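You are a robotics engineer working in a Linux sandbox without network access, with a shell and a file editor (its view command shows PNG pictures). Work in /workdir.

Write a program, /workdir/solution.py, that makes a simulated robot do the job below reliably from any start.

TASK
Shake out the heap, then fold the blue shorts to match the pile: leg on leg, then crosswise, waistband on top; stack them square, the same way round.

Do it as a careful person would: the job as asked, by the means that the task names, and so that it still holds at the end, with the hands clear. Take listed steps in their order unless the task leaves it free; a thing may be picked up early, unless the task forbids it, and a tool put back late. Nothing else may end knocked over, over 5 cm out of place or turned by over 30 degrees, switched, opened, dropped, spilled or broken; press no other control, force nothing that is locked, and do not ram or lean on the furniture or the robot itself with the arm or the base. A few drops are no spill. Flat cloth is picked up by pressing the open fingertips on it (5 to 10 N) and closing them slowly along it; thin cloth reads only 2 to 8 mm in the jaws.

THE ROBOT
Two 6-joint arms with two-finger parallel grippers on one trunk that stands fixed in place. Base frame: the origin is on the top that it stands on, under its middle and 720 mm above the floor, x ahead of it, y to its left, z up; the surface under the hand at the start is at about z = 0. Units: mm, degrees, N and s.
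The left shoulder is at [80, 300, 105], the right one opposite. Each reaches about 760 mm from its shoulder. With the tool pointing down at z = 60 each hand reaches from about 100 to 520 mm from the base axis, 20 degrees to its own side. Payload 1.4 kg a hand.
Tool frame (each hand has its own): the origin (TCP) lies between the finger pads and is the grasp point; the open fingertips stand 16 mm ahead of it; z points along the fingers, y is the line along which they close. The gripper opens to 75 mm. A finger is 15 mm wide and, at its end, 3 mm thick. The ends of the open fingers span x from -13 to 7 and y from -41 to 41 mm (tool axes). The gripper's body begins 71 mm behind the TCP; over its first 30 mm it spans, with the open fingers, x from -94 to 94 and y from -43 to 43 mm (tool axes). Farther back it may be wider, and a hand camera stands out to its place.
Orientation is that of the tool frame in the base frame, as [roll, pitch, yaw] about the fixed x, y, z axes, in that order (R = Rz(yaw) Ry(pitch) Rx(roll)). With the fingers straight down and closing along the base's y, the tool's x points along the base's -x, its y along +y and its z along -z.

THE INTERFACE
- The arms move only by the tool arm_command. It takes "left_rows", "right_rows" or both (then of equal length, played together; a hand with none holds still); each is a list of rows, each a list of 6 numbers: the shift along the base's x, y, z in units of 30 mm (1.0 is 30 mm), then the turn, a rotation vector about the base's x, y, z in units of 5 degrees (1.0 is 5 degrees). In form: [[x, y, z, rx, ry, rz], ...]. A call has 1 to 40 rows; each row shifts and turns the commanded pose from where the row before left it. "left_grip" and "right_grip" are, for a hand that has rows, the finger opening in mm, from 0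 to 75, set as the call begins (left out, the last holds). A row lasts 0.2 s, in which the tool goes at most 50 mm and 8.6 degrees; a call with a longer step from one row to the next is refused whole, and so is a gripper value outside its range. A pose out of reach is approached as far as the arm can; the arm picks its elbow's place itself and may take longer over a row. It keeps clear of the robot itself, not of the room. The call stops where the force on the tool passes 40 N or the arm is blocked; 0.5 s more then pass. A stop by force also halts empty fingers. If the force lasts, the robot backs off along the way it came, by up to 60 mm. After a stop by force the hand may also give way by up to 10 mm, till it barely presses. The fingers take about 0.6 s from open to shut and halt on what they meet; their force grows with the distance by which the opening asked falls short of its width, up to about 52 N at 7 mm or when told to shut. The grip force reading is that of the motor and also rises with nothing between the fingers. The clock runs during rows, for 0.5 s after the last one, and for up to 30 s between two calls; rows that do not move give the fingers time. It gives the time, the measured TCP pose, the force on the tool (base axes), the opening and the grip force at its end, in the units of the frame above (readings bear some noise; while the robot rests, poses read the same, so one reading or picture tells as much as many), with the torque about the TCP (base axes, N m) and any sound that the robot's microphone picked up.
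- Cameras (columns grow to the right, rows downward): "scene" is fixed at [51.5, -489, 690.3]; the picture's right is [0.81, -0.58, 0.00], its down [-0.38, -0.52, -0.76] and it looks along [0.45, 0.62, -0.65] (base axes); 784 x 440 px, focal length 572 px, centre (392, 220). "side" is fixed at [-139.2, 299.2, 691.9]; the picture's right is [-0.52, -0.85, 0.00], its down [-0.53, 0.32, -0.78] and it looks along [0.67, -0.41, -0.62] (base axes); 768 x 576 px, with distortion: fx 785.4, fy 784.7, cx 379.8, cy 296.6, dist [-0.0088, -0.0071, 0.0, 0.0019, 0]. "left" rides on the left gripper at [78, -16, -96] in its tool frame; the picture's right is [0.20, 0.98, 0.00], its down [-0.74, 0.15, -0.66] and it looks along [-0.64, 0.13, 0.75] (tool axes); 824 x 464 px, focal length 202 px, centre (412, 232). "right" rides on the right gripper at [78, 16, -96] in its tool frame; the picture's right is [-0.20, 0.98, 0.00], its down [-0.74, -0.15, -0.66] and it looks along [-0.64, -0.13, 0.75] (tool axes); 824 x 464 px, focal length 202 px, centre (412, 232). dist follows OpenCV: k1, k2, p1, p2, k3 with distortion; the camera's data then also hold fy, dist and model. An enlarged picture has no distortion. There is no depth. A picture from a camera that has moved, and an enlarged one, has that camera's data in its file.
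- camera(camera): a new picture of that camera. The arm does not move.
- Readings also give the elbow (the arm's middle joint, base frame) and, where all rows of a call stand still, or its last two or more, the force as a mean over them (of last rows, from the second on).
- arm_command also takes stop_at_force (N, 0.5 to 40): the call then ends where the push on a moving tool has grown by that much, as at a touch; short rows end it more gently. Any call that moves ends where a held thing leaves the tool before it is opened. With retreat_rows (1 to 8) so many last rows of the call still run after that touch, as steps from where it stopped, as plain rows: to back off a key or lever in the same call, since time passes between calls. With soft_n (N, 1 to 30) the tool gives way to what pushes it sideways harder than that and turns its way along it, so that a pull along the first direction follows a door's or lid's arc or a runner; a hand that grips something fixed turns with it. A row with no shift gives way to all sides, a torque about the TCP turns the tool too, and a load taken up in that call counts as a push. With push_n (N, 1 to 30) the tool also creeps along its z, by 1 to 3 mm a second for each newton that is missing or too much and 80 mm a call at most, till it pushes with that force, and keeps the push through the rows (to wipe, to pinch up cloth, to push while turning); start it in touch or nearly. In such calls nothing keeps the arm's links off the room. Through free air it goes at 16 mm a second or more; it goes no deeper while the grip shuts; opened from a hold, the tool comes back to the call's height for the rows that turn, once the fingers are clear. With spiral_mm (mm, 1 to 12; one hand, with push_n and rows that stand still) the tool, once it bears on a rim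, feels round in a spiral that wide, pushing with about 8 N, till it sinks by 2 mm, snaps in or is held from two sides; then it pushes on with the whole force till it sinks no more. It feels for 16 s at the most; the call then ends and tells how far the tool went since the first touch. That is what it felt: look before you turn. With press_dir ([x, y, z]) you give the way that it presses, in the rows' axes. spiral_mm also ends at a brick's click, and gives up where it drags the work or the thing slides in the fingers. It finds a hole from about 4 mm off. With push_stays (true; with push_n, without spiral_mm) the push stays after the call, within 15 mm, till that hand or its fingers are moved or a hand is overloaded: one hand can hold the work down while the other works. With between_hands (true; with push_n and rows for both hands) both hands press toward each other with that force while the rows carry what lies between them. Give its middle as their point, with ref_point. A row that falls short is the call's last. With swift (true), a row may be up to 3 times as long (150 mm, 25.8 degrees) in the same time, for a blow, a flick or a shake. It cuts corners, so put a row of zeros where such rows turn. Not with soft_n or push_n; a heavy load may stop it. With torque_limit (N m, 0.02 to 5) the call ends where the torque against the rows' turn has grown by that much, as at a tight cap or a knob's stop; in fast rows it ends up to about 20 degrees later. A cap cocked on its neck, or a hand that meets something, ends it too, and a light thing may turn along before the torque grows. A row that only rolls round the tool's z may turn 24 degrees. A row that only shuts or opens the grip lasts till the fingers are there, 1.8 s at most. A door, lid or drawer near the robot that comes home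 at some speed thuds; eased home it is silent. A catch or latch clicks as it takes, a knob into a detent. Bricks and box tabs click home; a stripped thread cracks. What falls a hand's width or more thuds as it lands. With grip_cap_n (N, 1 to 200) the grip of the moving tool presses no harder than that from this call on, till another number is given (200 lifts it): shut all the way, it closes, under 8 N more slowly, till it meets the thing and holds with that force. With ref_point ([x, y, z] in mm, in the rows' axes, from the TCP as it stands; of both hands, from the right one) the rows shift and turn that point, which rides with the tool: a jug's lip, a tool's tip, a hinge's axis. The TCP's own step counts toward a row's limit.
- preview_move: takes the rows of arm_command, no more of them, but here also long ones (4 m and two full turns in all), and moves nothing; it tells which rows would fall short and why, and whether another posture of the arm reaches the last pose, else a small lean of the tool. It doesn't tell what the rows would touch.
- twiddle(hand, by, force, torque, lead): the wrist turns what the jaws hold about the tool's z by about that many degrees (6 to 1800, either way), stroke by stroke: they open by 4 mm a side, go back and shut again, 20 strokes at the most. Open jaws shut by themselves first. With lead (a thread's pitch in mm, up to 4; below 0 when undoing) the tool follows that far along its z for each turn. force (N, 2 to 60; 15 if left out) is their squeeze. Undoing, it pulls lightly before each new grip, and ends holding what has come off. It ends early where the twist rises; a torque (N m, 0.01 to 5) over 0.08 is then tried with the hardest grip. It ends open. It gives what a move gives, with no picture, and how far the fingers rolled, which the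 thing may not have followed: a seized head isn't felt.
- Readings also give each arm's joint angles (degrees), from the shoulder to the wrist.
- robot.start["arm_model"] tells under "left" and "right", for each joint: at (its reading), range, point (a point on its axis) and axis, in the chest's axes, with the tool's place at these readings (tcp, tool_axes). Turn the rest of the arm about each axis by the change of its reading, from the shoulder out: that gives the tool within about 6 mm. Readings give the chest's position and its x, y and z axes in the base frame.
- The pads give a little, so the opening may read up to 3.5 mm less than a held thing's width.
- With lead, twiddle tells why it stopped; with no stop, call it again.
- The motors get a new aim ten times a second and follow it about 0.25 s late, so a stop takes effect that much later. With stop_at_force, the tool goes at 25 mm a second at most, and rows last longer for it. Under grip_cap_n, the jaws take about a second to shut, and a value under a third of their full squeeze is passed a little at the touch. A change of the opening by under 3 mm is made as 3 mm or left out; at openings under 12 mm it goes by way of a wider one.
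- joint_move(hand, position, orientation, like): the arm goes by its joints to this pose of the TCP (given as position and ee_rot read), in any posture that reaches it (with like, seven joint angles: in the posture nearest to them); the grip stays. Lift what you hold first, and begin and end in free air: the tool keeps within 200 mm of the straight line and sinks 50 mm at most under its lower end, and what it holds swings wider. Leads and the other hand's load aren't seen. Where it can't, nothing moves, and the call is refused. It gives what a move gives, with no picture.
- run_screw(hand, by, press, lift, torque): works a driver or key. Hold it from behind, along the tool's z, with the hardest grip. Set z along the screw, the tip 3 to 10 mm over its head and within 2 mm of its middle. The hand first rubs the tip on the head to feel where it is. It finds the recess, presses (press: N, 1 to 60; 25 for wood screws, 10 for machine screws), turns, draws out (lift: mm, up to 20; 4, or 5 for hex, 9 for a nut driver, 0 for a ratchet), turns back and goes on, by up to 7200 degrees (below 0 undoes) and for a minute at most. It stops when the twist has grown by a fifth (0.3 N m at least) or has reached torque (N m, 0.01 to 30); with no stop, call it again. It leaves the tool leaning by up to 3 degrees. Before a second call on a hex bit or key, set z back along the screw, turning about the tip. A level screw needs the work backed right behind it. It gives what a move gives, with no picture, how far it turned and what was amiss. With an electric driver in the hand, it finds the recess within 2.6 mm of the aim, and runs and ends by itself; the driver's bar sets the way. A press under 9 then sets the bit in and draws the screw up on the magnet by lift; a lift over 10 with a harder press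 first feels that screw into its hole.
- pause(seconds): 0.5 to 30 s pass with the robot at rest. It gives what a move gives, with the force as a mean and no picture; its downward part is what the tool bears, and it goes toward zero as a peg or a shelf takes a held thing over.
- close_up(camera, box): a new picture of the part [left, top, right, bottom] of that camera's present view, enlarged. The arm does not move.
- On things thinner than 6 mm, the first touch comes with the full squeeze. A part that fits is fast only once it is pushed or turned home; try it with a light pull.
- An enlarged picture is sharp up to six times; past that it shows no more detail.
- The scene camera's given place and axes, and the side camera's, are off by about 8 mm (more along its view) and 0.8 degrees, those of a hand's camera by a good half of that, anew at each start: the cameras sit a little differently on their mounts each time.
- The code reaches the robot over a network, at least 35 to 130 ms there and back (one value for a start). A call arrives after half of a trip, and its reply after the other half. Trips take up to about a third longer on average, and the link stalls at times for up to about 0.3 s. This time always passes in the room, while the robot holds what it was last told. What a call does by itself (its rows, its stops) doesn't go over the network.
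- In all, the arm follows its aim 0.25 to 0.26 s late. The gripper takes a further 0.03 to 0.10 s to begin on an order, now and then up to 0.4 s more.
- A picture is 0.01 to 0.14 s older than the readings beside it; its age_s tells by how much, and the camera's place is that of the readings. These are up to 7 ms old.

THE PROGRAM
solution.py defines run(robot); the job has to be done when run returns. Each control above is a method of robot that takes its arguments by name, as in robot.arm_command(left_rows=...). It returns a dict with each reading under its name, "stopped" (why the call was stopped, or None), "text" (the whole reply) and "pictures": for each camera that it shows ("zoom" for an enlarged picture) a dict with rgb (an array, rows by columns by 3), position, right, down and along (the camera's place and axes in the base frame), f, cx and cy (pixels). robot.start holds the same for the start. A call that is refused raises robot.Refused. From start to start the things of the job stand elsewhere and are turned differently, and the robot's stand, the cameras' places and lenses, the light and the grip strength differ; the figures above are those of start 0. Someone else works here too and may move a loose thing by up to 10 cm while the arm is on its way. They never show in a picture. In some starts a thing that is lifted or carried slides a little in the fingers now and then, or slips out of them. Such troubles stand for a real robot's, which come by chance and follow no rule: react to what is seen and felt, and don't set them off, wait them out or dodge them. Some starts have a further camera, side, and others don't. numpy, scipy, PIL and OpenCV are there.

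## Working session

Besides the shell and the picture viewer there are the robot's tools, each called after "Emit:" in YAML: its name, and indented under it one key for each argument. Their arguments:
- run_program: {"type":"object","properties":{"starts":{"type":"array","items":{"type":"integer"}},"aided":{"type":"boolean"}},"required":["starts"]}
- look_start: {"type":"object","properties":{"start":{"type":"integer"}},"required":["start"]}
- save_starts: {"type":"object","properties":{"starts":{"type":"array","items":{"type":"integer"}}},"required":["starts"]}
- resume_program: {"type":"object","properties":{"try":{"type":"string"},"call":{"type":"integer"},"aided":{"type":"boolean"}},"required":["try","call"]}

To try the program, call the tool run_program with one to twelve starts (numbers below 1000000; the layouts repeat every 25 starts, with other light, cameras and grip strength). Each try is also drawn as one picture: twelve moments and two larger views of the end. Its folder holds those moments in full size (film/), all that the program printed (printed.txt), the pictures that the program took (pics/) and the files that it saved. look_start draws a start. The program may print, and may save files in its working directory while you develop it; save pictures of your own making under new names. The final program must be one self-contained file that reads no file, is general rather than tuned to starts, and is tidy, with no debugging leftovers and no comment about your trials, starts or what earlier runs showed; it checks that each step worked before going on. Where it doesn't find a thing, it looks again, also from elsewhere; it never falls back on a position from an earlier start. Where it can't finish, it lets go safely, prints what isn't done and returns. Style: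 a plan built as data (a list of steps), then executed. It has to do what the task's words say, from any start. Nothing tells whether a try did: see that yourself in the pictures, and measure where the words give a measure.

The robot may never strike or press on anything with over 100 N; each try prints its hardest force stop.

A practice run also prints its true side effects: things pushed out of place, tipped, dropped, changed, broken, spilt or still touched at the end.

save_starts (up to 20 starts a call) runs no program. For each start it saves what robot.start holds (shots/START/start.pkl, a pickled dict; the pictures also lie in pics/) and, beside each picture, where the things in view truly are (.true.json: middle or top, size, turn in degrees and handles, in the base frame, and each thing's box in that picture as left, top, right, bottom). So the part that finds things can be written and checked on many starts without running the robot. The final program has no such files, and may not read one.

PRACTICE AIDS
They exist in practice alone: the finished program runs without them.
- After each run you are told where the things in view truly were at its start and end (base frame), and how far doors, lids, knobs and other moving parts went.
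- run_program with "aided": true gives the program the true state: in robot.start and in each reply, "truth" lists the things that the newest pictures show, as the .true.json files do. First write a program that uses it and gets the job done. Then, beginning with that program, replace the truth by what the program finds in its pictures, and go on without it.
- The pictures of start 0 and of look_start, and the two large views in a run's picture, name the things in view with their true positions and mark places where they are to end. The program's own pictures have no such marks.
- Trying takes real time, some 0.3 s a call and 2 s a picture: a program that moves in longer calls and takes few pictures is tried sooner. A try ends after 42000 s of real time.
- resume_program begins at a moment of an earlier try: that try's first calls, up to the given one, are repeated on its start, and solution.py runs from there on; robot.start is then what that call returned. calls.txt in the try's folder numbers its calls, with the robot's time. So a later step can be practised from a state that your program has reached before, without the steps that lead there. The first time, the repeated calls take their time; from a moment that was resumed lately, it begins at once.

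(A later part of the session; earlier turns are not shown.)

View /workdir/view/a.jpg

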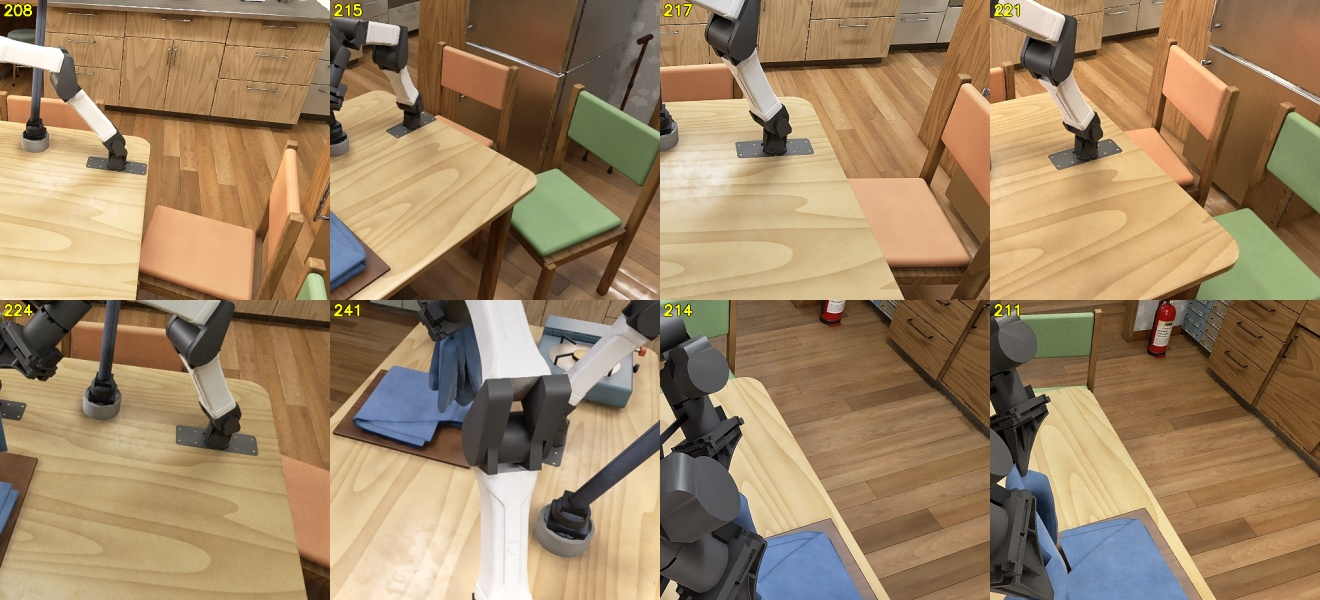

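```bash
cd /workdir && wc -l src/*.py && cat src/a_head.py src/b_arms.py
```

```text
   58 src/a_head.py
  316 src/b_arms.py
  162 src/c_pics.py
  122 src/d_cal.py
   58 src/e_eyes.py
  165 src/f_shapes.py
  130 src/g_hands.py
  295 src/h_job.py
 1306 total
"""Shake out a heap of shorts, fold them like those on the pile and stack them there.

Lengths are in mm and angles in degrees, in the robot's base frame. Hands are numbered:
0 is the left one and 1 the right one.
"""
import itertools
import re
from dataclasses import dataclass, replace

import cv2
import numpy as np
from scipy.spatial.distance import cdist
from scipy.spatial.transform import Rotation

HANDS = ("left", "right")
UP = np.array([0.0, 0.0, 1.0])


class Trouble(Exception):
    """A step did not work."""


def unit(v):
    v = np.asarray(v, float)
    return v / np.maximum(np.linalg.norm(v, axis=-1, keepdims=True), 1e-9)


def norm(v):
    return np.linalg.norm(v, axis=-1)


def wrap(angle):
    return (angle + 180) % 360 - 180


def heading(v):
    return np.degrees(np.arctan2(v[..., 1], v[..., 0]))


def along(angle):
    return np.stack([np.cos(np.radians(angle)), np.sin(np.radians(angle))], -1)


def at(point, z):
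    return np.array([point[0], point[1], z], float)


def spin(axis, angle):
    """Rotation matrices about the x (0), y (1) or z (2) axis."""
    c, s = np.cos(np.radians(angle)), np.sin(np.radians(angle))
    i, j = (axis + 1) % 3, (axis + 2) % 3
    turn = np.zeros(np.shape(angle) + (3, 3))
    turn[..., axis, axis] = 1
    turn[..., i, i] = turn[..., j, j] = c
    turn[..., j, i], turn[..., i, j] = s, -s
    return turn


# ---------------------------------------------------------------------------- the arms' geometry

BASES = np.array([[60.0, 300.0, 105.0], [60.0, -300.0, 105.0]])
JOINT_LOW = np.array([-145.0, -84.0, 30.0, -20.0, -55.0, -115.0])
JOINT_HIGH = np.array([145.0, 114.0, 170.0, 85.0, 55.0, 115.0])
JOINT_SPRING = np.radians([80.0, 80.0, 80.0, 10.0, 10.0, 10.0]) * 1000  # N mm a degree
FINGERTIP = 16.0
PARKED = np.array([[30, -10, 80, 80, 0, 0], [-30, -10, 80, 80, 0, 0]], float)
# Balls that wrap an arm: twelve along its links, then those of the hand in tool axes.
HAND_BALLS = np.array([[[-40, 30, -75], [-40, -30, -75], [-25, 30, -35], [-25, -30, -35],
                        [0, 30, 5], [0, -30, 5], [25, -8 * side, -90], [78, -16 * side, -96],
                        [-75, 0, -90]] for side in (1, -1)], float)
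BALL_RADII = np.array([45, 45, 35, 35, 58, 60, 48, 35, 40, 35, 54, 35,
                       35, 35, 20, 20, 10, 10, 12, 22, 20], float)
OFF_THE_TABLE = [4, 8, 9, 12, 13, 19, 20]


def skeleton(q):
    """Fingertip places, tool axes and ball centres for joint angles of shape (..., 2, 6)."""
    axes = spin(2, q[..., 0])
    shoulder = BASES + 20 * axes[..., 0]
    elbow = shoulder + 264 * (axes @ spin(1, q[..., 1]))[..., 2]
    wrist = elbow + 252.25 * (axes @ spin(1, q[..., 1] + q[..., 2] - 13.76))[..., 2]
    axes = axes @ spin(1, q[..., 1:4].sum(-1))
    knuckle = wrist + 74 * axes[..., 2]
    motor = knuckle - 50 * axes[..., 0]
    axes = axes @ spin(0, q[..., 4]) @ spin(2, q[..., 5])
    tcp = knuckle + 166.2 * axes[..., 2] + 43.95 * axes[..., 0]
    links = [0 * tcp + BASES - 70 * UP]
    links += [shoulder + (elbow - shoulder) * t for t in (0, 1 / 3, 2 / 3)]
    links += [elbow + (wrist - elbow) * t for t in (0, 0.25, 0.5, 0.75, 1)]
    links += [knuckle, motor, knuckle + 50 * axes[..., 2]]
    hand = tcp[..., None, :] + HAND_BALLS @ np.swapaxes(axes, -1, -2)
    return tcp + FINGERTIP * axes[..., 2], axes, np.concatenate([np.stack(links, -2), hand], -2)


class Body:
    """The arms as they truly stand, their joints being off from the readings by these errors.

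    The readings are zeroed so that they nearly give the hands' true places in the home posture.
    """

    def __init__(self, home, errors=0.0):
        self.home, self.errors = home, errors
        self.shift = 0.85 * (skeleton(home)[0] - skeleton(home + errors)[0])

    def __call__(self, q):
        tips, axes, balls = skeleton(q + self.errors)
        return tips + self.shift, axes, balls + self.shift[..., None, :]


def facing(axes):
    """The way a hand faces, away from its camera, once it is swung to point straight down."""
    return np.degrees(np.arctan2(-axes[..., 1, 0] - axes[..., 0, 1],
                                 axes[..., 1, 1] - axes[..., 0, 0]))


@dataclass
class Aim:
    """A place for the fingertips, and how the hand should stand there as far as it can."""
    point: np.ndarray
    yaw: float             # the way it faces; the jaws close across that
    level: float = 0.0     # 1 where the jaws may slant no more than the lean asks
    lean: tuple = (0, 0)   # the level part of the way that the fingers point


class Planner:
    """Finds joint angles for both arms that keep clear of the robot, the table and the pile."""

    def __init__(self, body):
        self.body = body
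        # Middle, radius and height of what stands on the table; at first the arms' own plates.
        self.bumps = [(base[:2], 110, 25) for base in BASES]

    def misfit(self, q, aims, near):
        """What is wrong with postures (n, 2, 6): the faults, and what is only less good."""
        tips, axes, balls = self.body(q)
        # The robot guards itself by the readings, so the arms are kept clear by those too.
        both = np.array([balls, skeleton(q)[2]])
        apart = norm(both[:, :, 0, 3:, None] - both[:, :, 1, None, 3:]).min(0)
        apart -= BALL_RADII[3:, None] + BALL_RADII[3:]
        own = norm(both[..., 9:, None, :] - both[..., None, :4, :]).min(0)
        own -= BALL_RADII[9:, None] + BALL_RADII[:4]
        pole = norm(both[..., :2]).min(0) - BALL_RADII
        out = ((balls[:, :, 9] - BASES)[..., :2] * along(q[..., 0])).sum(-1)
        body = balls[:, :, OFF_THE_TABLE]
        height = body[..., 2] - BALL_RADII[OFF_THE_TABLE]
        for middle, radius, top in self.bumps:
            height = height - top * np.clip((radius + 60 - norm(body[..., :2] - middle)) / 60, 0, 1)
        hinges = [3 * (JOINT_LOW - q), 3 * (q - JOINT_HIGH), 0.3 * (38 - apart.min(1)),
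                  0.3 * (38 - apart.min(2)), 0.3 * (38 - own.min(3)), 0.3 * (90 - pole),
                  75 - out, 0.5 * (16 - height)]
        faults = [np.maximum(h, 0).reshape(len(q), -1) for h in hinges]
        wishes = []
        for h in (0, 1):
            aim = aims.get(h)
            wishes.append((q[:, h] - near[h]) * (0.01 if aim else 0.1))
            if aim:
                slant = axes[:, h, None, :, 1] @ at(aim.lean, -1)
                faults += [tips[:, h] - aim.point, 40 * aim.level * slant]
                wishes += [2.5 * (axes[:, h, :, 2] - unit(at(aim.lean, -1))), q[:, h, 4:5] / 50,
                           (1.2 + 4 * aim.level) * (along(facing(axes[:, h])) - along(aim.yaw))]
        return np.hstack(faults), np.hstack(wishes)

    def solve(self, q, aims, near=None, rounds=8):
        """The best posture for the aims, from q on; a hand with no aim stays at near."""
        near = q if near is None else near
        probes = np.vstack([np.zeros(12), 0.02 * np.eye(12)]).reshape(13, 2, 6)
        for _ in range(rounds):
            r = np.hstack(self.misfit(q + probes, aims, near))
            slope = (r[1:] - r[0]) / 0.02
            steps = [np.linalg.solve(slope @ slope.T + d * np.eye(12), -slope @ r[0])
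                     for d in (0.001, 0.005, 0.03, 0.3, 5.0)]
            trials = q + np.reshape(steps, (-1, 2, 6))
            mend = np.linalg.solve(slope @ slope.T + 0.3 * np.eye(12), slope)
            mended = trials - (np.hstack(self.misfit(trials, aims, near)) @ mend.T).reshape(-1, 2, 6)
            trials = np.concatenate([trials, mended, [q]])
            costs = (np.hstack(self.misfit(trials, aims, near)) ** 2).sum(1)
            q = trials[costs.argmin()]
            if costs[-1] - costs.min() < 0.003:
                break
        return q

    def cost(self, q, aims):
        faults, wishes = self.misfit(q[None], aims, q)
        return (faults ** 2).sum(), (wishes ** 2).sum()

    def afresh(self, q, aims, tilt=0.0):
        """Like solve, but from where each aimed hand would stand alone, tilted outward so far."""
        guess = q.copy()
        for h, aim in aims.items():
            out, alone = aim.point[:2] - BASES[h, :2], PARKED.copy()
            far = np.clip(norm(out), 200, 600)
            roll = np.clip(wrap(heading(out) - aim.yaw), -110, 110)
            alone[h] = [heading(out), far / 6 - 25, 130 - far / 7, 70, 0, roll]
            lean = np.add(aim.lean, np.tan(np.radians(tilt)) * unit(out))
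            guess[h] = self.solve(alone, {h: replace(aim, lean=lean)})[h]
        return self.solve(guess, aims, rounds=25)


# ---------------------------------------------------------------------------- moving the arms

ADRIFT = 1.7  # a free hand at rest with more lag than this has a command other than reckoned
SHORTFALL = re.compile(r"(left|right) hand .*?row (\d+).*?short by ([\d.]+) mm and ([\d.]+) deg")


def eased(length, step):
    """Fractions of a way, one for each row, that start and end gently."""
    count = int(np.ceil(1.3 * length / step)) + 1
    t = np.arange(1, count + 1) / count
    return 0.4 * t + 0.6 * t * t * (3 - 2 * t)


class Arms:
    """Plays joint paths as rows, and makes up for the give in the joints."""

    def __init__(self, robot):
        self.robot, self.reading = robot, robot.start
        self.q = self.measured()      # where the arms are meant to be
        self.bias = np.zeros((2, 6))  # what is added to that in the commands
        self.sent = self.measured()   # where the commands stand
        self.planner = Planner(Body(self.q))

    @property
    def body(self):
        return self.planner.body

    def measured(self):
        angles = np.array([self.reading[name + "_joint angles"] for name in HANDS])
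        angles = np.delete(angles, 2, axis=1) - [0, 0, 0, 0, 90, 0]
        return angles * [[-1, 1, 1, 1, -1, -1], [1, 1, 1, 1, 1, 1]]

    def tips(self):
        return self.body(self.measured())[0]

    def width(self, h):
        return self.reading[HANDS[h] + "_grip_width"]

    def strain(self):
        return max(norm(self.reading[name + "_wrist_force"]) for name in HANDS)

    def aim(self, h):
        tips, axes, _ = self.body(self.q)
        return Aim(tips[h], facing(axes[h]))

    @staticmethod
    def rows(path):
        tips, axes, _ = skeleton(np.array(path))
        shifts = np.diff(tips - FINGERTIP * axes[..., 2], axis=0)
        turns = Rotation.from_matrix((axes[1:] @ np.swapaxes(axes[:-1], -1, -2)).reshape(-1, 3, 3))
        return np.dstack([shifts / 30, turns.as_rotvec(degrees=True).reshape(-1, 2, 3) / 5])

    @staticmethod
    def size(rows):
        """How long rows are, 1 being the longest plain row."""
        return np.maximum(norm(rows[..., :3]) / 1.63, norm(rows[..., 3:]) / 1.68).max(-1)

    def lag(self):
        """How far each hand is from its command, as a row's shift plus its turn."""
        return norm(self.rows([self.sent, self.measured()]).reshape(2, 2, 3)).sum(1) + 1e-6

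    def play(self, path, grips=None, bias=None, swift=False, **options):
        """Goes through the postures, one a row, while the bias fades to the one given."""
        bias = self.bias if bias is None else bias
        ahead = list(path + np.linspace(self.bias, bias, len(path) + 1)[1:])
        options.update({HANDS[h] + "_grip": width for h, width in (grips or {}).items()})
        self.q, self.bias, stops = path[-1], bias, 0
        while ahead:
            way, goals = [self.sent], [0]
            for i, q in enumerate(ahead):
                parts = int(self.size(self.rows([way[-1], q]))[0] / (2.7 if swift else 0.9)) + 1
                way += list(np.linspace(way[-1], q, parts + 1)[1:])
                goals += [i] * parts
            reached = goals[self.send(way[:41], options)]
            if not self.reading["stopped"]:
                ahead = ahead[reached + 1:]
                continue
            # An arm that only trailed too far behind is led on from where it has got to.
            self.sent, ahead, swift, stops = self.measured(), ahead[reached:], False, stops + 1
            if stops > 2 or "blocked" not in self.reading["stopped"] or self.strain() > 15:
                self.q, self.bias = self.measured(), np.zeros((2, 6))
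                raise Trouble(f"the arms were stopped ({self.reading['stopped']})")

    def send(self, way, options):
        """Makes one call of a way; gives the number of rows that it ran."""
        rows = self.rows(way)
        call = {name + "_rows": rows[:, h].tolist() for h, name in enumerate(HANDS)}
        if self.size(rows).max() > 1:
            call["swift"] = True
        self.reading = self.robot.arm_command(**call, **options)
        misses = SHORTFALL.findall(self.reading["text"])
        count = min((int(miss[1]) for miss in misses), default=len(rows))
        self.sent = way[count].copy()
        for name, _, mm, degrees in misses:
            h, short = HANDS.index(name), float(mm) / 30 + float(degrees) / 5
            self.sent[h] += (self.measured() - self.sent)[h] * short / max(short, self.lag()[h])
        return count

    def wait(self, rows=1, grips=None, **options):
        self.play([self.q] * rows, grips, **options)

    def travel(self, goal, grips=None, clear=130):
        """Takes empty hands to a posture, keeping the fingertips high on the way."""
        start = self.q

        def postures(t, lead):
            shares = t[:, None] + np.outer(t * (1 - t), [lead, -lead])
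            return start + (goal - start) * shares[..., None]

        # One arm goes ahead of the other where that keeps them farther apart.
        fine = np.linspace(0, 1, 21)
        lead = min((0, 0.5, -0.5, 1, -1), key=lambda lead: 30 * abs(lead) + (
            self.planner.misfit(postures(fine, lead), {}, start)[0] ** 2).sum())
        ends = self.body(np.array([start, goal]))[0]
        path = []
        for q in postures(eased(self.size(self.rows(postures(fine, lead))).sum(), 2.0), lead)[:-1]:
            tips, axes, _ = self.body(q)
            least = np.minimum(clear, (ends[..., 2] + 1.5 * norm((tips - ends)[..., :2])).min(0))
            aims = {h: Aim(at(tips[h], least[h]), facing(axes[h]), lean=axes[h, :2, 2])
                    for h in (0, 1) if tips[h, 2] < least[h] - 1}
            path.append(self.planner.solve(q, aims))
        self.play(path + [goal], grips, np.zeros((2, 6)), swift=True)
        if self.lag().max() > ADRIFT:
            self.wait()
            adrift = self.lag() > ADRIFT
            self.sent[adrift] = self.measured()[adrift]
            self.wait()

    def route(self, stops, step, q=None):
        """Postures that take the fingertips straight from stop to stop, each {hand: Aim}."""
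        q = near = self.q if q is None else q
        tips, axes, _ = self.body(q)
        hands = list(stops[0])
        first = {h: replace(stops[0][h], point=tips[h], yaw=facing(axes[h])) for h in hands}
        table = np.array([[np.r_[s[h].point, s[h].yaw, s[h].level, s[h].lean] for h in hands]
                          for s in [first] + stops])
        table[..., 3] = np.unwrap(table[..., 3], period=360, axis=0)
        legs = np.diff(table, axis=0)
        marks = np.r_[0, np.cumsum((norm(legs[..., :3]) + abs(legs[..., 3])).max(1) + 1e-6)]
        path = []
        for mark in eased(marks[-1], step) * marks[-1]:
            row = np.apply_along_axis(lambda v: np.interp(mark, marks, v), 0, table)
            aims = {h: Aim(v[:3], v[3], v[4] ** 4, v[5:]) for h, v in zip(hands, row)}
            near = np.array([q[h] if h in aims else near[h] for h in (0, 1)])
            q = self.planner.solve(q, aims, near)
            path.append(q)
        return path

    def carry(self, stops, step=40, grips=None, keep_bias=False):
        bias = self.bias.copy()
        if not keep_bias:
            bias[list(stops[0])] = 0
        self.play(self.route(stops, step), grips, bias, swift=step > 40)

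    def settle(self, hands, within=2.5, tries=3):
        """Leads the commands on until the hands have got to where they are meant to be."""
        for _ in range(tries):
            lag = self.q - self.measured()
            off = norm(self.tips() - self.body(self.q)[0]) + abs(lag[:, 3:5]).max(1)
            late = [h for h in hands if off[h] > within + 1]
            if not late or self.strain() > 12:
                return
            bias = self.bias.copy()
            bias[late] = np.clip(bias + lag, -6, 6)[late]
            self.play([self.q], bias=bias)

    def press(self, aims, force):
        """Sets the fingertips down, leading each joint on by what gives a push straight down."""
        path = self.route([aims], 15)
        nudged = path[-1] + np.eye(6)[:, None, :] * 0.1
        rise = (self.body(nudged)[0] - self.body(path[-1])[0])[..., 2].T / np.radians(0.1)
        bias = self.bias.copy()
        bias[list(aims)] -= (force * rise / JOINT_SPRING)[list(aims)]
        self.play(path + path[-1:], bias=bias)
```

```bash
cd /workdir && cat src/g_hands.py
```

```text
# ---------------------------------------------------------------------------- handling cloth

@dataclass
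class Pinch:
    point: np.ndarray
    ridge: float           # heading of the ridge that the jaws are to raise
    opening: float
    roll: float = 0.0      # by how much the wrist will have to roll afterwards
    lean: tuple = (0, 0)
    drift: tuple = (0, 0)  # how far the hand moves while the jaws shut
    least: float = 1.5     # what the jaws read at least when they have all the layers
    either_way: bool = True  # whether the hand may also face the other way along the ridge


def moved(aims, shift):
    return {h: replace(aim, point=aim.point + shift) for h, aim in aims.items()}


def drawn_back(aims, height):
    return {h: replace(aim, point=aim.point - height * at(aim.lean, -1)) for h, aim in aims.items()}


class Hands:
    """Pinches, carries, shakes and lets go of cloth."""

    def __init__(self, arms, eyes):
        self.arms, self.eyes, self.planner = arms, eyes, arms.planner
        self.held = {}    # for each hand that holds cloth, where it took it
        self.twist = {}   # each hand's yaw against the line from the right hand to the left one
        self.lifts = 0    # how often the cloth has been taken up to be carried
        self.last = np.zeros(2)  # where it was last let go
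        self.doubted = False     # the cells that it covered before it seemed to have moved

    def stance(self, pinches, z):
        """The cost, the posture and the aims of the best way to make these pinches."""
        kept = {h: self.arms.aim(h) for h in self.held if h not in pinches}
        rest = np.array([self.arms.q[h] if h in kept else PARKED[h] for h in (0, 1)])
        ways, turns = [], [(0, 180) if p.either_way else (0,) for p in pinches.values()]
        for tilt, *flips in itertools.product((0, 35), *turns):
            aims = {h: Aim(at(p.point, z), wrap(p.ridge + flip), 1, p.lean)
                    for (h, p), flip in zip(pinches.items(), flips)}
            q = self.planner.solve(self.planner.afresh(rest, aims, tilt), {**aims, **kept}, rest)
            faults, wishes = self.planner.cost(q, aims)
            rolls = sum((max(0, abs(q[h, 5] + p.roll) - 90) / 15) ** 2 for h, p in pinches.items())
            ways.append((5 * faults + wishes + rolls, q, aims, kept))
        return min(ways, key=lambda way: way[0])

    def pinch(self, view, pinches, lift=40):
        arms = self.arms
        cost, q, aims, kept = self.stance(pinches, view.z - 3)
        log("pinch", round(cost, 1), q.round().tolist(), {h: (a.point.round(), round(a.yaw), round(facing(arms.body(q)[1][h]))) for h, a in aims.items()})
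        if cost > 150:
            raise Trouble("the cloth is out of reach")
        arms.travel(self.planner.solve(q, {**kept, **drawn_back(aims, 55)}),
                    {h: float(p.opening) for h, p in pinches.items()})
        if not kept:
            self.check_place(view, pinches)
        arms.carry([{**kept, **drawn_back(aims, 25)}], 25, keep_bias=True)
        arms.settle(aims, 2, 2)
        if any(norm(arms.tips()[h] - aim.point) > 20 for h, aim in drawn_back(aims, 25).items()):
            raise Trouble("a hand did not get to the cloth")
        thin = aims
        for force in (7, 4, 4):
            arms.press(thin, force)
            self.shut({h: pinches[h] for h in thin}, aims)
            log("TRY", force, {h: (pinches[h].least, round(pinches[h].opening), arms.width(h), arms.tips()[h] - aims[h].point) for h in thin})
            thin = {h: aims[h] for h in thin if arms.width(h) < pinches[h].least}
            if not thin:
                break
            arms.wait(1, {h: float(pinches[h].opening) for h in thin})
        self.held.update({h: arms.tips()[h, :2] for h in aims})
        if thin:
            self.release()
            raise Trouble("the jaws did not catch all of the cloth")
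        lifted = {h: replace(aims[h], point=at(self.held[h], view.z + lift)) for h in aims}
        self.twist = {h: arms.aim(h).yaw - heading(np.subtract(*arms.tips())) for h in (0, 1)}
        self.lifts += lift > 30
        self.carry([{**kept, **lifted}], 30)

    def check_place(self, view, pinches):
        """Sees from close by that the cloth has not moved, unless a second look has shown that."""
        doubted, self.doubted = self.doubted, False
        if (view.cloth ^ doubted).sum() > 0.06 * view.cloth.sum():
            if any(bared(self.eyes.take(h), view, p.point) > 1200 for h, p in pinches.items()):
                self.doubted = view.cloth
                raise Trouble("the cloth no longer lies where it was seen")

    def shut(self, pinches, aims):
        """Shuts the jaws along the cloth; under a cap they do so slowly."""
        arms, grips = self.arms, dict.fromkeys(pinches, 0)
        goal = {h: replace(aims[h], point=aims[h].point + at(p.drift, 0))
                for h, p in pinches.items() if np.any(p.drift)}
        arms.play(arms.route([goal], 5) if goal else [arms.q], grips, grip_cap_n=70)
        arms.wait(1, grip_cap_n=200)

    def check(self):
        for h in self.held:
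            if not 0.8 < self.arms.width(h) < 40:
                raise Trouble(f"the {HANDS[h]} hand holds no cloth")

    def carry(self, stops, step=40):
        self.arms.carry(stops, step)
        self.check()

    def span(self):
        return norm(np.subtract(*self.arms.tips()))

    def both(self, middle, span, angle=90.0, lean=(0, 0)):
        """Aims for both hands, the left one lying at that heading from the right one."""
        half = at(along(angle) * span / 2, 0)
        return {h: Aim(middle + side * half, self.twist[h] + angle, lean=lean)
                for h, side in enumerate((1, -1))}

    def shake(self, aims, times, stroke):
        top = self.arms.q
        low = self.planner.solve(top, moved(aims, stroke), rounds=15)
        self.arms.play([low, low, top, top] * times, swift=True)
        self.check()

    def release(self, opening=45, strokes=None):
        """Opens the jaws and lifts them, after a stroke that smooths out what they gathered."""
        aims, self.held = {h: self.arms.aim(h) for h in self.held}, {}
        if aims:
            self.last = np.mean([aim.point[:2] for aim in aims.values()], 0)
            self.arms.wait(1, dict.fromkeys(aims, opening))
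            for h, stroke in enumerate(strokes or []):
                aims[h].point = aims[h].point + stroke
            self.arms.carry([aims, moved(aims, 65 * UP)], keep_bias=True)
```

```bash
cd /workdir && cat src/h_job.py
```

```text
# ---------------------------------------------------------------------------- the job

FOLD = (266.0, 257.0)  # from the waistband's edge to the crosswise pinches: outside, and inside
SHORT = WAIST - 62     # with less between the hands than this, an end of the waistband is loose
# Ways, as (x, z), to lay hanging shorts down: stretched out, or with a pleat to keep the hems near.
STRETCHED = [(330, 190), (250, 70), (190, 14)]
PLEATED = [(360, 335), (275, 320), (285, 280), (380, 195), (255, 105), (180, 62), (178, 14)]


class Job:
    """The steps of the job. Each ends with a look at the shorts, to see that it worked."""

    def __init__(self, robot):
        self.arms = Arms(robot)
        self.eyes = Eyes(robot, self.arms)
        self.hands = Hands(self.arms, self.eyes)
        self.pile = self.pile_view = None  # the frame of the pile's top shorts, and a view of them
        self.desk = self.grid = None       # the frame and the cells of the place beside the pile
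        self.barred = self.view = None     # the cells that the pile covers; the shorts as last seen
        self.waist_near = False            # whether they lie with their waistband toward the robot
        self.taut = WAIST                  # their span between the hands when they last hung
        self.fuller = 0                    # the hand that then held more layers
        self.join = 0.0                    # how far to the left their legs should meet

    def find_pile(self, pictures):
        grid = Grid((250, -100), (500, 700), 3.0)
        shorts = self.view is not None and grown(filled(grid, self.view.outline), 5)
        view = View(grid, pictures, 40, shorts)
        pile, overlap = fit(view, FOLDED)
        log("pile", pile, overlap)
        if overlap < 0.8:
            raise Trouble("the pile is not in view")
        self.pile, self.pile_view = pile, view
        self.arms.planner.bumps[2:] = [(pile.place(MIDDLE), 180, 45)]

    def survey(self):
        pictures = self.eyes.survey()
        self.find_pile(pictures)
        self.desk = Frame(np.array([0, self.pile.place(MIDDLE)[1] + 410]), 0)
        self.grid = Grid(self.desk.place([400, 0]), (340, 360), 2.0)
        self.barred = grown(filled(self.grid, self.pile.place(FOLDED)), 14)
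        self.see(pictures[-2:])

    def see(self, pictures):
        line = View(self.grid, pictures, barred=self.barred).outline
        box = np.array([at(point, z) for point in line[::5] for z in (0, 40)])
        self.view = View(self.grid, [self.eyes.enlarged(p, box) for p in pictures],
                         barred=self.barred)

    def look(self):
        try:
            self.see(self.eyes.look(LOOKS[0]))
        except Trouble:
            self.see(self.eyes.look(LOOKS[1]))

    def hang(self, span, shakes):
        """Holds the shorts up, draws them taut and shakes them; gives the span that it took."""
        hands, y = self.hands, self.desk.origin[1]
        hands.carry([hands.both([330, self.arms.tips()[:, 1].mean(), 300],
                                (hands.span() + span) / 2), hands.both([400, y, 560], span)], 60)
        while hands.span() > span - 25 and span < 560:
            span += 40
            hands.carry([hands.both([400, y, 560], span)])
        hands.shake(hands.both([400, y, 560], span), shakes, (50, 0, -90))
        self.taut, self.fuller = hands.span(), int(self.arms.width(1) > self.arms.width(0))
        log("span", round(span), round(self.taut))
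        return span

    def lay(self, way, aslant=0):
        """Lays the hanging shorts along a way, moving to the right by twice aslant as they land."""
        y = self.desk.origin[1]
        self.hands.carry([
            self.hands.both([x, y + aslant * np.interp(z, (14, 190, 470), (-1, 1, 0)), z],
                            self.taut + 12) for x, z in [(620, 470), (480, 380), *way]], 45)

    def lay_end_out(self):
        """Lays the shorts down so that the waistband's end trails out of the fuller hand."""
        side = 1 - 2 * self.fuller
        self.lay(STRETCHED, 45 * side)
        self.hands.carry([moved({self.fuller: self.arms.aim(self.fuller)}, [0, -60 * side, 0])])
        self.hands.release()
        self.waist_near = True
        self.look()

    def lay_down(self):
        """Lays down what a hand still holds, with the held place toward the robot."""
        hands, tips = self.hands, self.arms.tips()
        hands.held = {h: place for h, place in hands.held.items() if self.arms.width(h) > 0.8}
        if any(tips[h, 2] > 70 for h in hands.held):
            self.waist_near = False
            y = self.desk.origin[1] + sum(120 * (2 * h - 1) for h in hands.held)
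            span = hands.span() if len(hands.held) == 2 else 300
            hands.twist = {0: -130, 1: -50}
            top = hands.both([380, y, 620], span)
            hands.carry([hands.both(at(tips.mean(0), max(300, tips[0, 2])), span), top], 50)
            hands.shake(top, 2, (50, 0, -90))
            way = [(600, 500), (480, 400), *PLEATED[:4], (230, 50), (195, 14)]
            hands.carry([hands.both([x, y, z], span) for x, z in way], 45)
        hands.release()

    def let_go(self, troubles):
        """Frees the hands, as gently as it can; tells whether it could."""
        for way in (self.lay_down, self.hands.release, self.hands.release):
            try:
                way()
                return True
            except troubles as trouble:
                print(f"Could not put the shorts down: {trouble}.")
        return False

    def look_again(self):
        if self.view is not None and not np.allclose(self.arms.q, LOOKS[0]):
            self.look()

    def shake_out(self):
        hands = self.hands
        (corner, outward), (pleat, forth) = heap_holds(self.view)
        self.draw("heap", [corner, pleat])  # log
        hands.pinch(self.view, {0: Pinch(pleat - 12 * forth, heading(forth), 38,
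                                         lean=-0.35 * forth)}, lift=9)
        aside = self.arms.aim(0).point + at(40 * along(heading(forth) - 50), 0)
        hands.carry([{0: replace(self.arms.aim(0), point=aside, lean=(0, -0.4))}], 30)
        hands.pinch(self.view, {1: Pinch(corner - 18 * outward, heading(outward), 50,
                                         lean=-0.3 * outward)})
        # The pleat is held double: turned like this, its loose end points away from the shorts.
        hands.twist = {0: -135, 1: np.clip(wrap(self.arms.aim(1).yaw), -60, 60) - 90}
        self.hang(290, 3)
        self.fuller = 0
        self.lay_end_out()

    def spread(self):
        hands = self.hands
        if self.waist_near:
            tips = waist_corners(self.view, self.desk)
            band = tips[1 - self.fuller] - tips[self.fuller]
            if self.taut < SHORT and norm(band) < self.taut + 25:
                # An end that has stayed bunched falls open if the waistband is held beside it.
                tips[self.fuller] += unit(band) * min(110, WAIST - norm(band), norm(band) - 130)
            ends = [(tip, -90) for tip in tips]
        else:
            ends = waistband_ends(self.view, hands.last)
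        self.draw("first", [e[0] for e in ends])  # log
        hands.pinch(self.view, {h: Pinch(Frame(tip, way).place([8 - 16 * h, 10]), way, 40)
                                for h, (tip, way) in enumerate(ends)})
        span = self.hang(hands.span() + 70, 3)
        if self.taut < SHORT:
            self.lay_end_out()
            raise Trouble("the hands held only a part of the waistband")
        self.lay(STRETCHED)
        self.peek()  # log
        self.hang(span, 2)
        self.lay(PLEATED)
        hands.release()
        self.waist_near, self.join = self.taut < WAIST + 15, 0.0
        self.look()
        if not self.waist_near:
            raise Trouble("the hands did not hold the waistband")

    def pair_legs(self):
        """Lays the legs' inner corners so close together that one pinch takes both."""
        for most in (34, 44, 54):
            left, right = self.desk.place(inner_hem_corners(self.view, self.desk, self.join))
            log("hems", left, right)
            if abs(left - right)[0] < 20 and norm(left - right) < most:
                return
            self.join = self.desk.local(right)[1]
            self.draw("pair", [left, right])  # log
            self.hands.pinch(self.view, {0: Pinch(left + [-16, 22], -75, 40)}, lift=20)
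            self.hands.carry([moved({0: self.arms.aim(0)}, at(right - left + [0, 13], -8))])
            self.arms.settle([0], 4, 1)
            self.hands.release(30)
            self.look()
        raise Trouble("the legs do not stay side by side")

    def fold_lengthwise(self):
        hands = self.hands
        middle = waist_middle(self.view, *waist_corners(self.view, self.desk))
        left, right = self.desk.place(inner_hem_corners(self.view, self.desk, self.join))
        self.draw("MI", [middle, left, right])  # log
        hands.pinch(self.view, {
            0: Pinch(middle + [52, 0], 0, 60, 120, least=3.5),
            1: Pinch((left + right) / 2 - [24, 0], heading(left - right + [0, 60]) - 90, 75, 70,
                     least=2.85)})
        self.waist_near = False
        tips, y, span = self.arms.tips(), self.desk.origin[1] + 25, 400
        top = hands.both([390, y, 390], span)
        hands.carry([hands.both([370, tips[:, 1].mean(), 200], hands.span() + 50,
                                heading(tips[0] - tips[1]) % 360 - 25),
                     hands.both([380, y, 330], span - 35, 120), top], 50)
        hands.shake(top, 2, (30, 0, -60))
        log("span", round(hands.span()))
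        span = min(span, hands.span() + 12)
        lane = Frame(self.desk.place([np.clip(self.pile.place(MIDDLE)[0] - 110, 215, 250), -25]), 12)
        hands.carry([hands.both(at(lane.place([x, 0]), z), span, 102, (0.8, 0.1))
                     for x, z in [(390, 300), (390, 150), (90, 100), (0, 14)]], 45)
        hands.release(25, [(-35, -7, 8)] * 2)
        self.look()
        self.draw("half")  # log
        log("overlap", fit(self.view, HALVED, [-78])[1])
        if fit(self.view, HALVED, [-78])[1] < 0.855:
            raise Trouble("the legs do not lie on each other")

    def check_pile(self):
        if bared(self.eyes.take(1), self.pile_view, self.pile.place(MIDDLE)) > 400:
            self.find_pile(self.eyes.look(LOOKS[2]) + self.eyes.look(LOOKS[1]))

    def fold_onto_pile(self):
        hands, pile = self.hands, self.pile
        shorts, overlap = fit(self.view, HALVED, [-78])
        cloth = shorts.local(self.view.points)
        outer, inner = (cloth[abs(cloth[:, 0] - x) < 10, 1] for x in FOLD)
        ends = shorts.place(np.c_[FOLD, [outer.max() - 31, inner.min() + 38]])
        log("halved", round(shorts.angle), round(overlap, 2), cloth.min(0), cloth.max(0))
        # The fingers on the waistband's side stand still, so that its layers stay together.
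        hands.pinch(self.view, {h: Pinch(ends[h], shorts.angle + 80, 75, roll, least=3.0,
                                         drift=-40 * along(shorts.angle - 10), either_way=False)
                                for h, roll in enumerate((-106, -144))})
        grips = shorts.local(np.array([hands.held[0], hands.held[1]]))
        (length, side), span = grips.mean(0) + [-6, 1], norm(grips[0] - grips[1]) - 5
        angle = 90 + (heading(grips[0] - grips[1]) - 90) * 2 / 3
        log("grips", grips.round().tolist(), round(span), round(hands.span()))

        def over_pile(ahead, z):
            return hands.both(at(pile.place([ahead, side]), z), span, pile.angle + angle)

        first = next(s for s in range(self.V["first"], 200, 5)
                     if norm(pile.place([s - 15, grips[1, 1]]) - BASES[1, :2]) > 178)
        hands.carry([hands.both(at(ends.mean(0), 340), span, shorts.angle + angle + 10),
                     hands.both(at(self.desk.place([300, -240]), length + 115), span, pile.angle + 70),
                     over_pile(first + 10, length + 95)], 45)
        self.peek()  # log
        way = [(first, length + 50), (first + 5, length - 10), (first + 75, length - 40),
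               (length - 30, 105), (length, 66)]
        hands.carry([over_pile(*stop) for stop in way], 30)
        self.arms.settle((0, 1), 3, 2)
        log("placed", first, pile.local(self.arms.tips()).round().tolist(), self.arms.tips()[:, 2].round())
        hands.release(30, [at(reach * along(pile.angle), 22) for reach in (0, 20)])

    def check_stack(self):
        grid = Grid(self.pile.place(MIDDLE), 230, 2.0, self.pile.angle)
        view = View(grid, self.eyes.look(LOOKS[1]) + self.eyes.look(LOOKS[2], [1]), 56)
        cloth, pile = self.pile.local(view.points), self.pile.local(self.pile_view.points)
        off = np.r_[cloth.min(0) - pile.min(0), cloth.max(0) - pile.max(0)]
        log("edges", cloth.min(0).round(), cloth.max(0).round(), off.round())
        if abs(off).max() > 25:
            raise Trouble(f"an edge of the shorts lies {abs(off).max():.0f} mm from the pile's")


# ---------------------------------------------------------------------------- the plan

@dataclass
class Step:
    name: str
    action: object
    back: int = 0   # how far to go back if it fails twice, or after taking the cloth up
    tries: int = 4


PLAN = [
    Step("find the pile and the heap", Job.survey, tries=2),
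    Step("shake out the heap", Job.shake_out, back=-1),
    Step("spread the shorts by their waistband", Job.spread),
    Step("lay the legs side by side", Job.pair_legs, back=1, tries=3),
    Step("fold leg on leg", Job.fold_lengthwise, back=2, tries=3),
    Step("see where the pile is", Job.check_pile, tries=2),
    Step("fold crosswise onto the pile", Job.fold_onto_pile, back=4, tries=3),
    Step("have the stack square", Job.check_stack, tries=1),
]
TIME_LIMIT = 700  # s


def run(robot):
    carry_out(Job(robot), PLAN, (Trouble, robot.Refused))


def carry_out(job, plan, troubles):
    index, failed, failures = 0, False, [0] * len(plan)
    while index < len(plan):
        step, lifts = plan[index], job.hands.lifts
        try:
            if failed:
                job.look_again()
            step.action(job)
            index, failed = index + 1, False
        except troubles as trouble:
            print(f"Could not {step.name}: {trouble}.")
            log("TROUBLE", step.name, trouble)
            failed, failures[index] = True, failures[index] + 1
            spent = failures[index] >= step.tries or job.arms.reading["time_s"] > TIME_LIMIT
            if not job.let_go(troubles) or spent:
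                print("Not done: " + "; ".join(step.name for step in plan[index:]) + ".")
                return
            if job.hands.lifts > lifts or failures[index] > 1:
                index -= step.back
    print("The shorts lie folded on the pile.")
```

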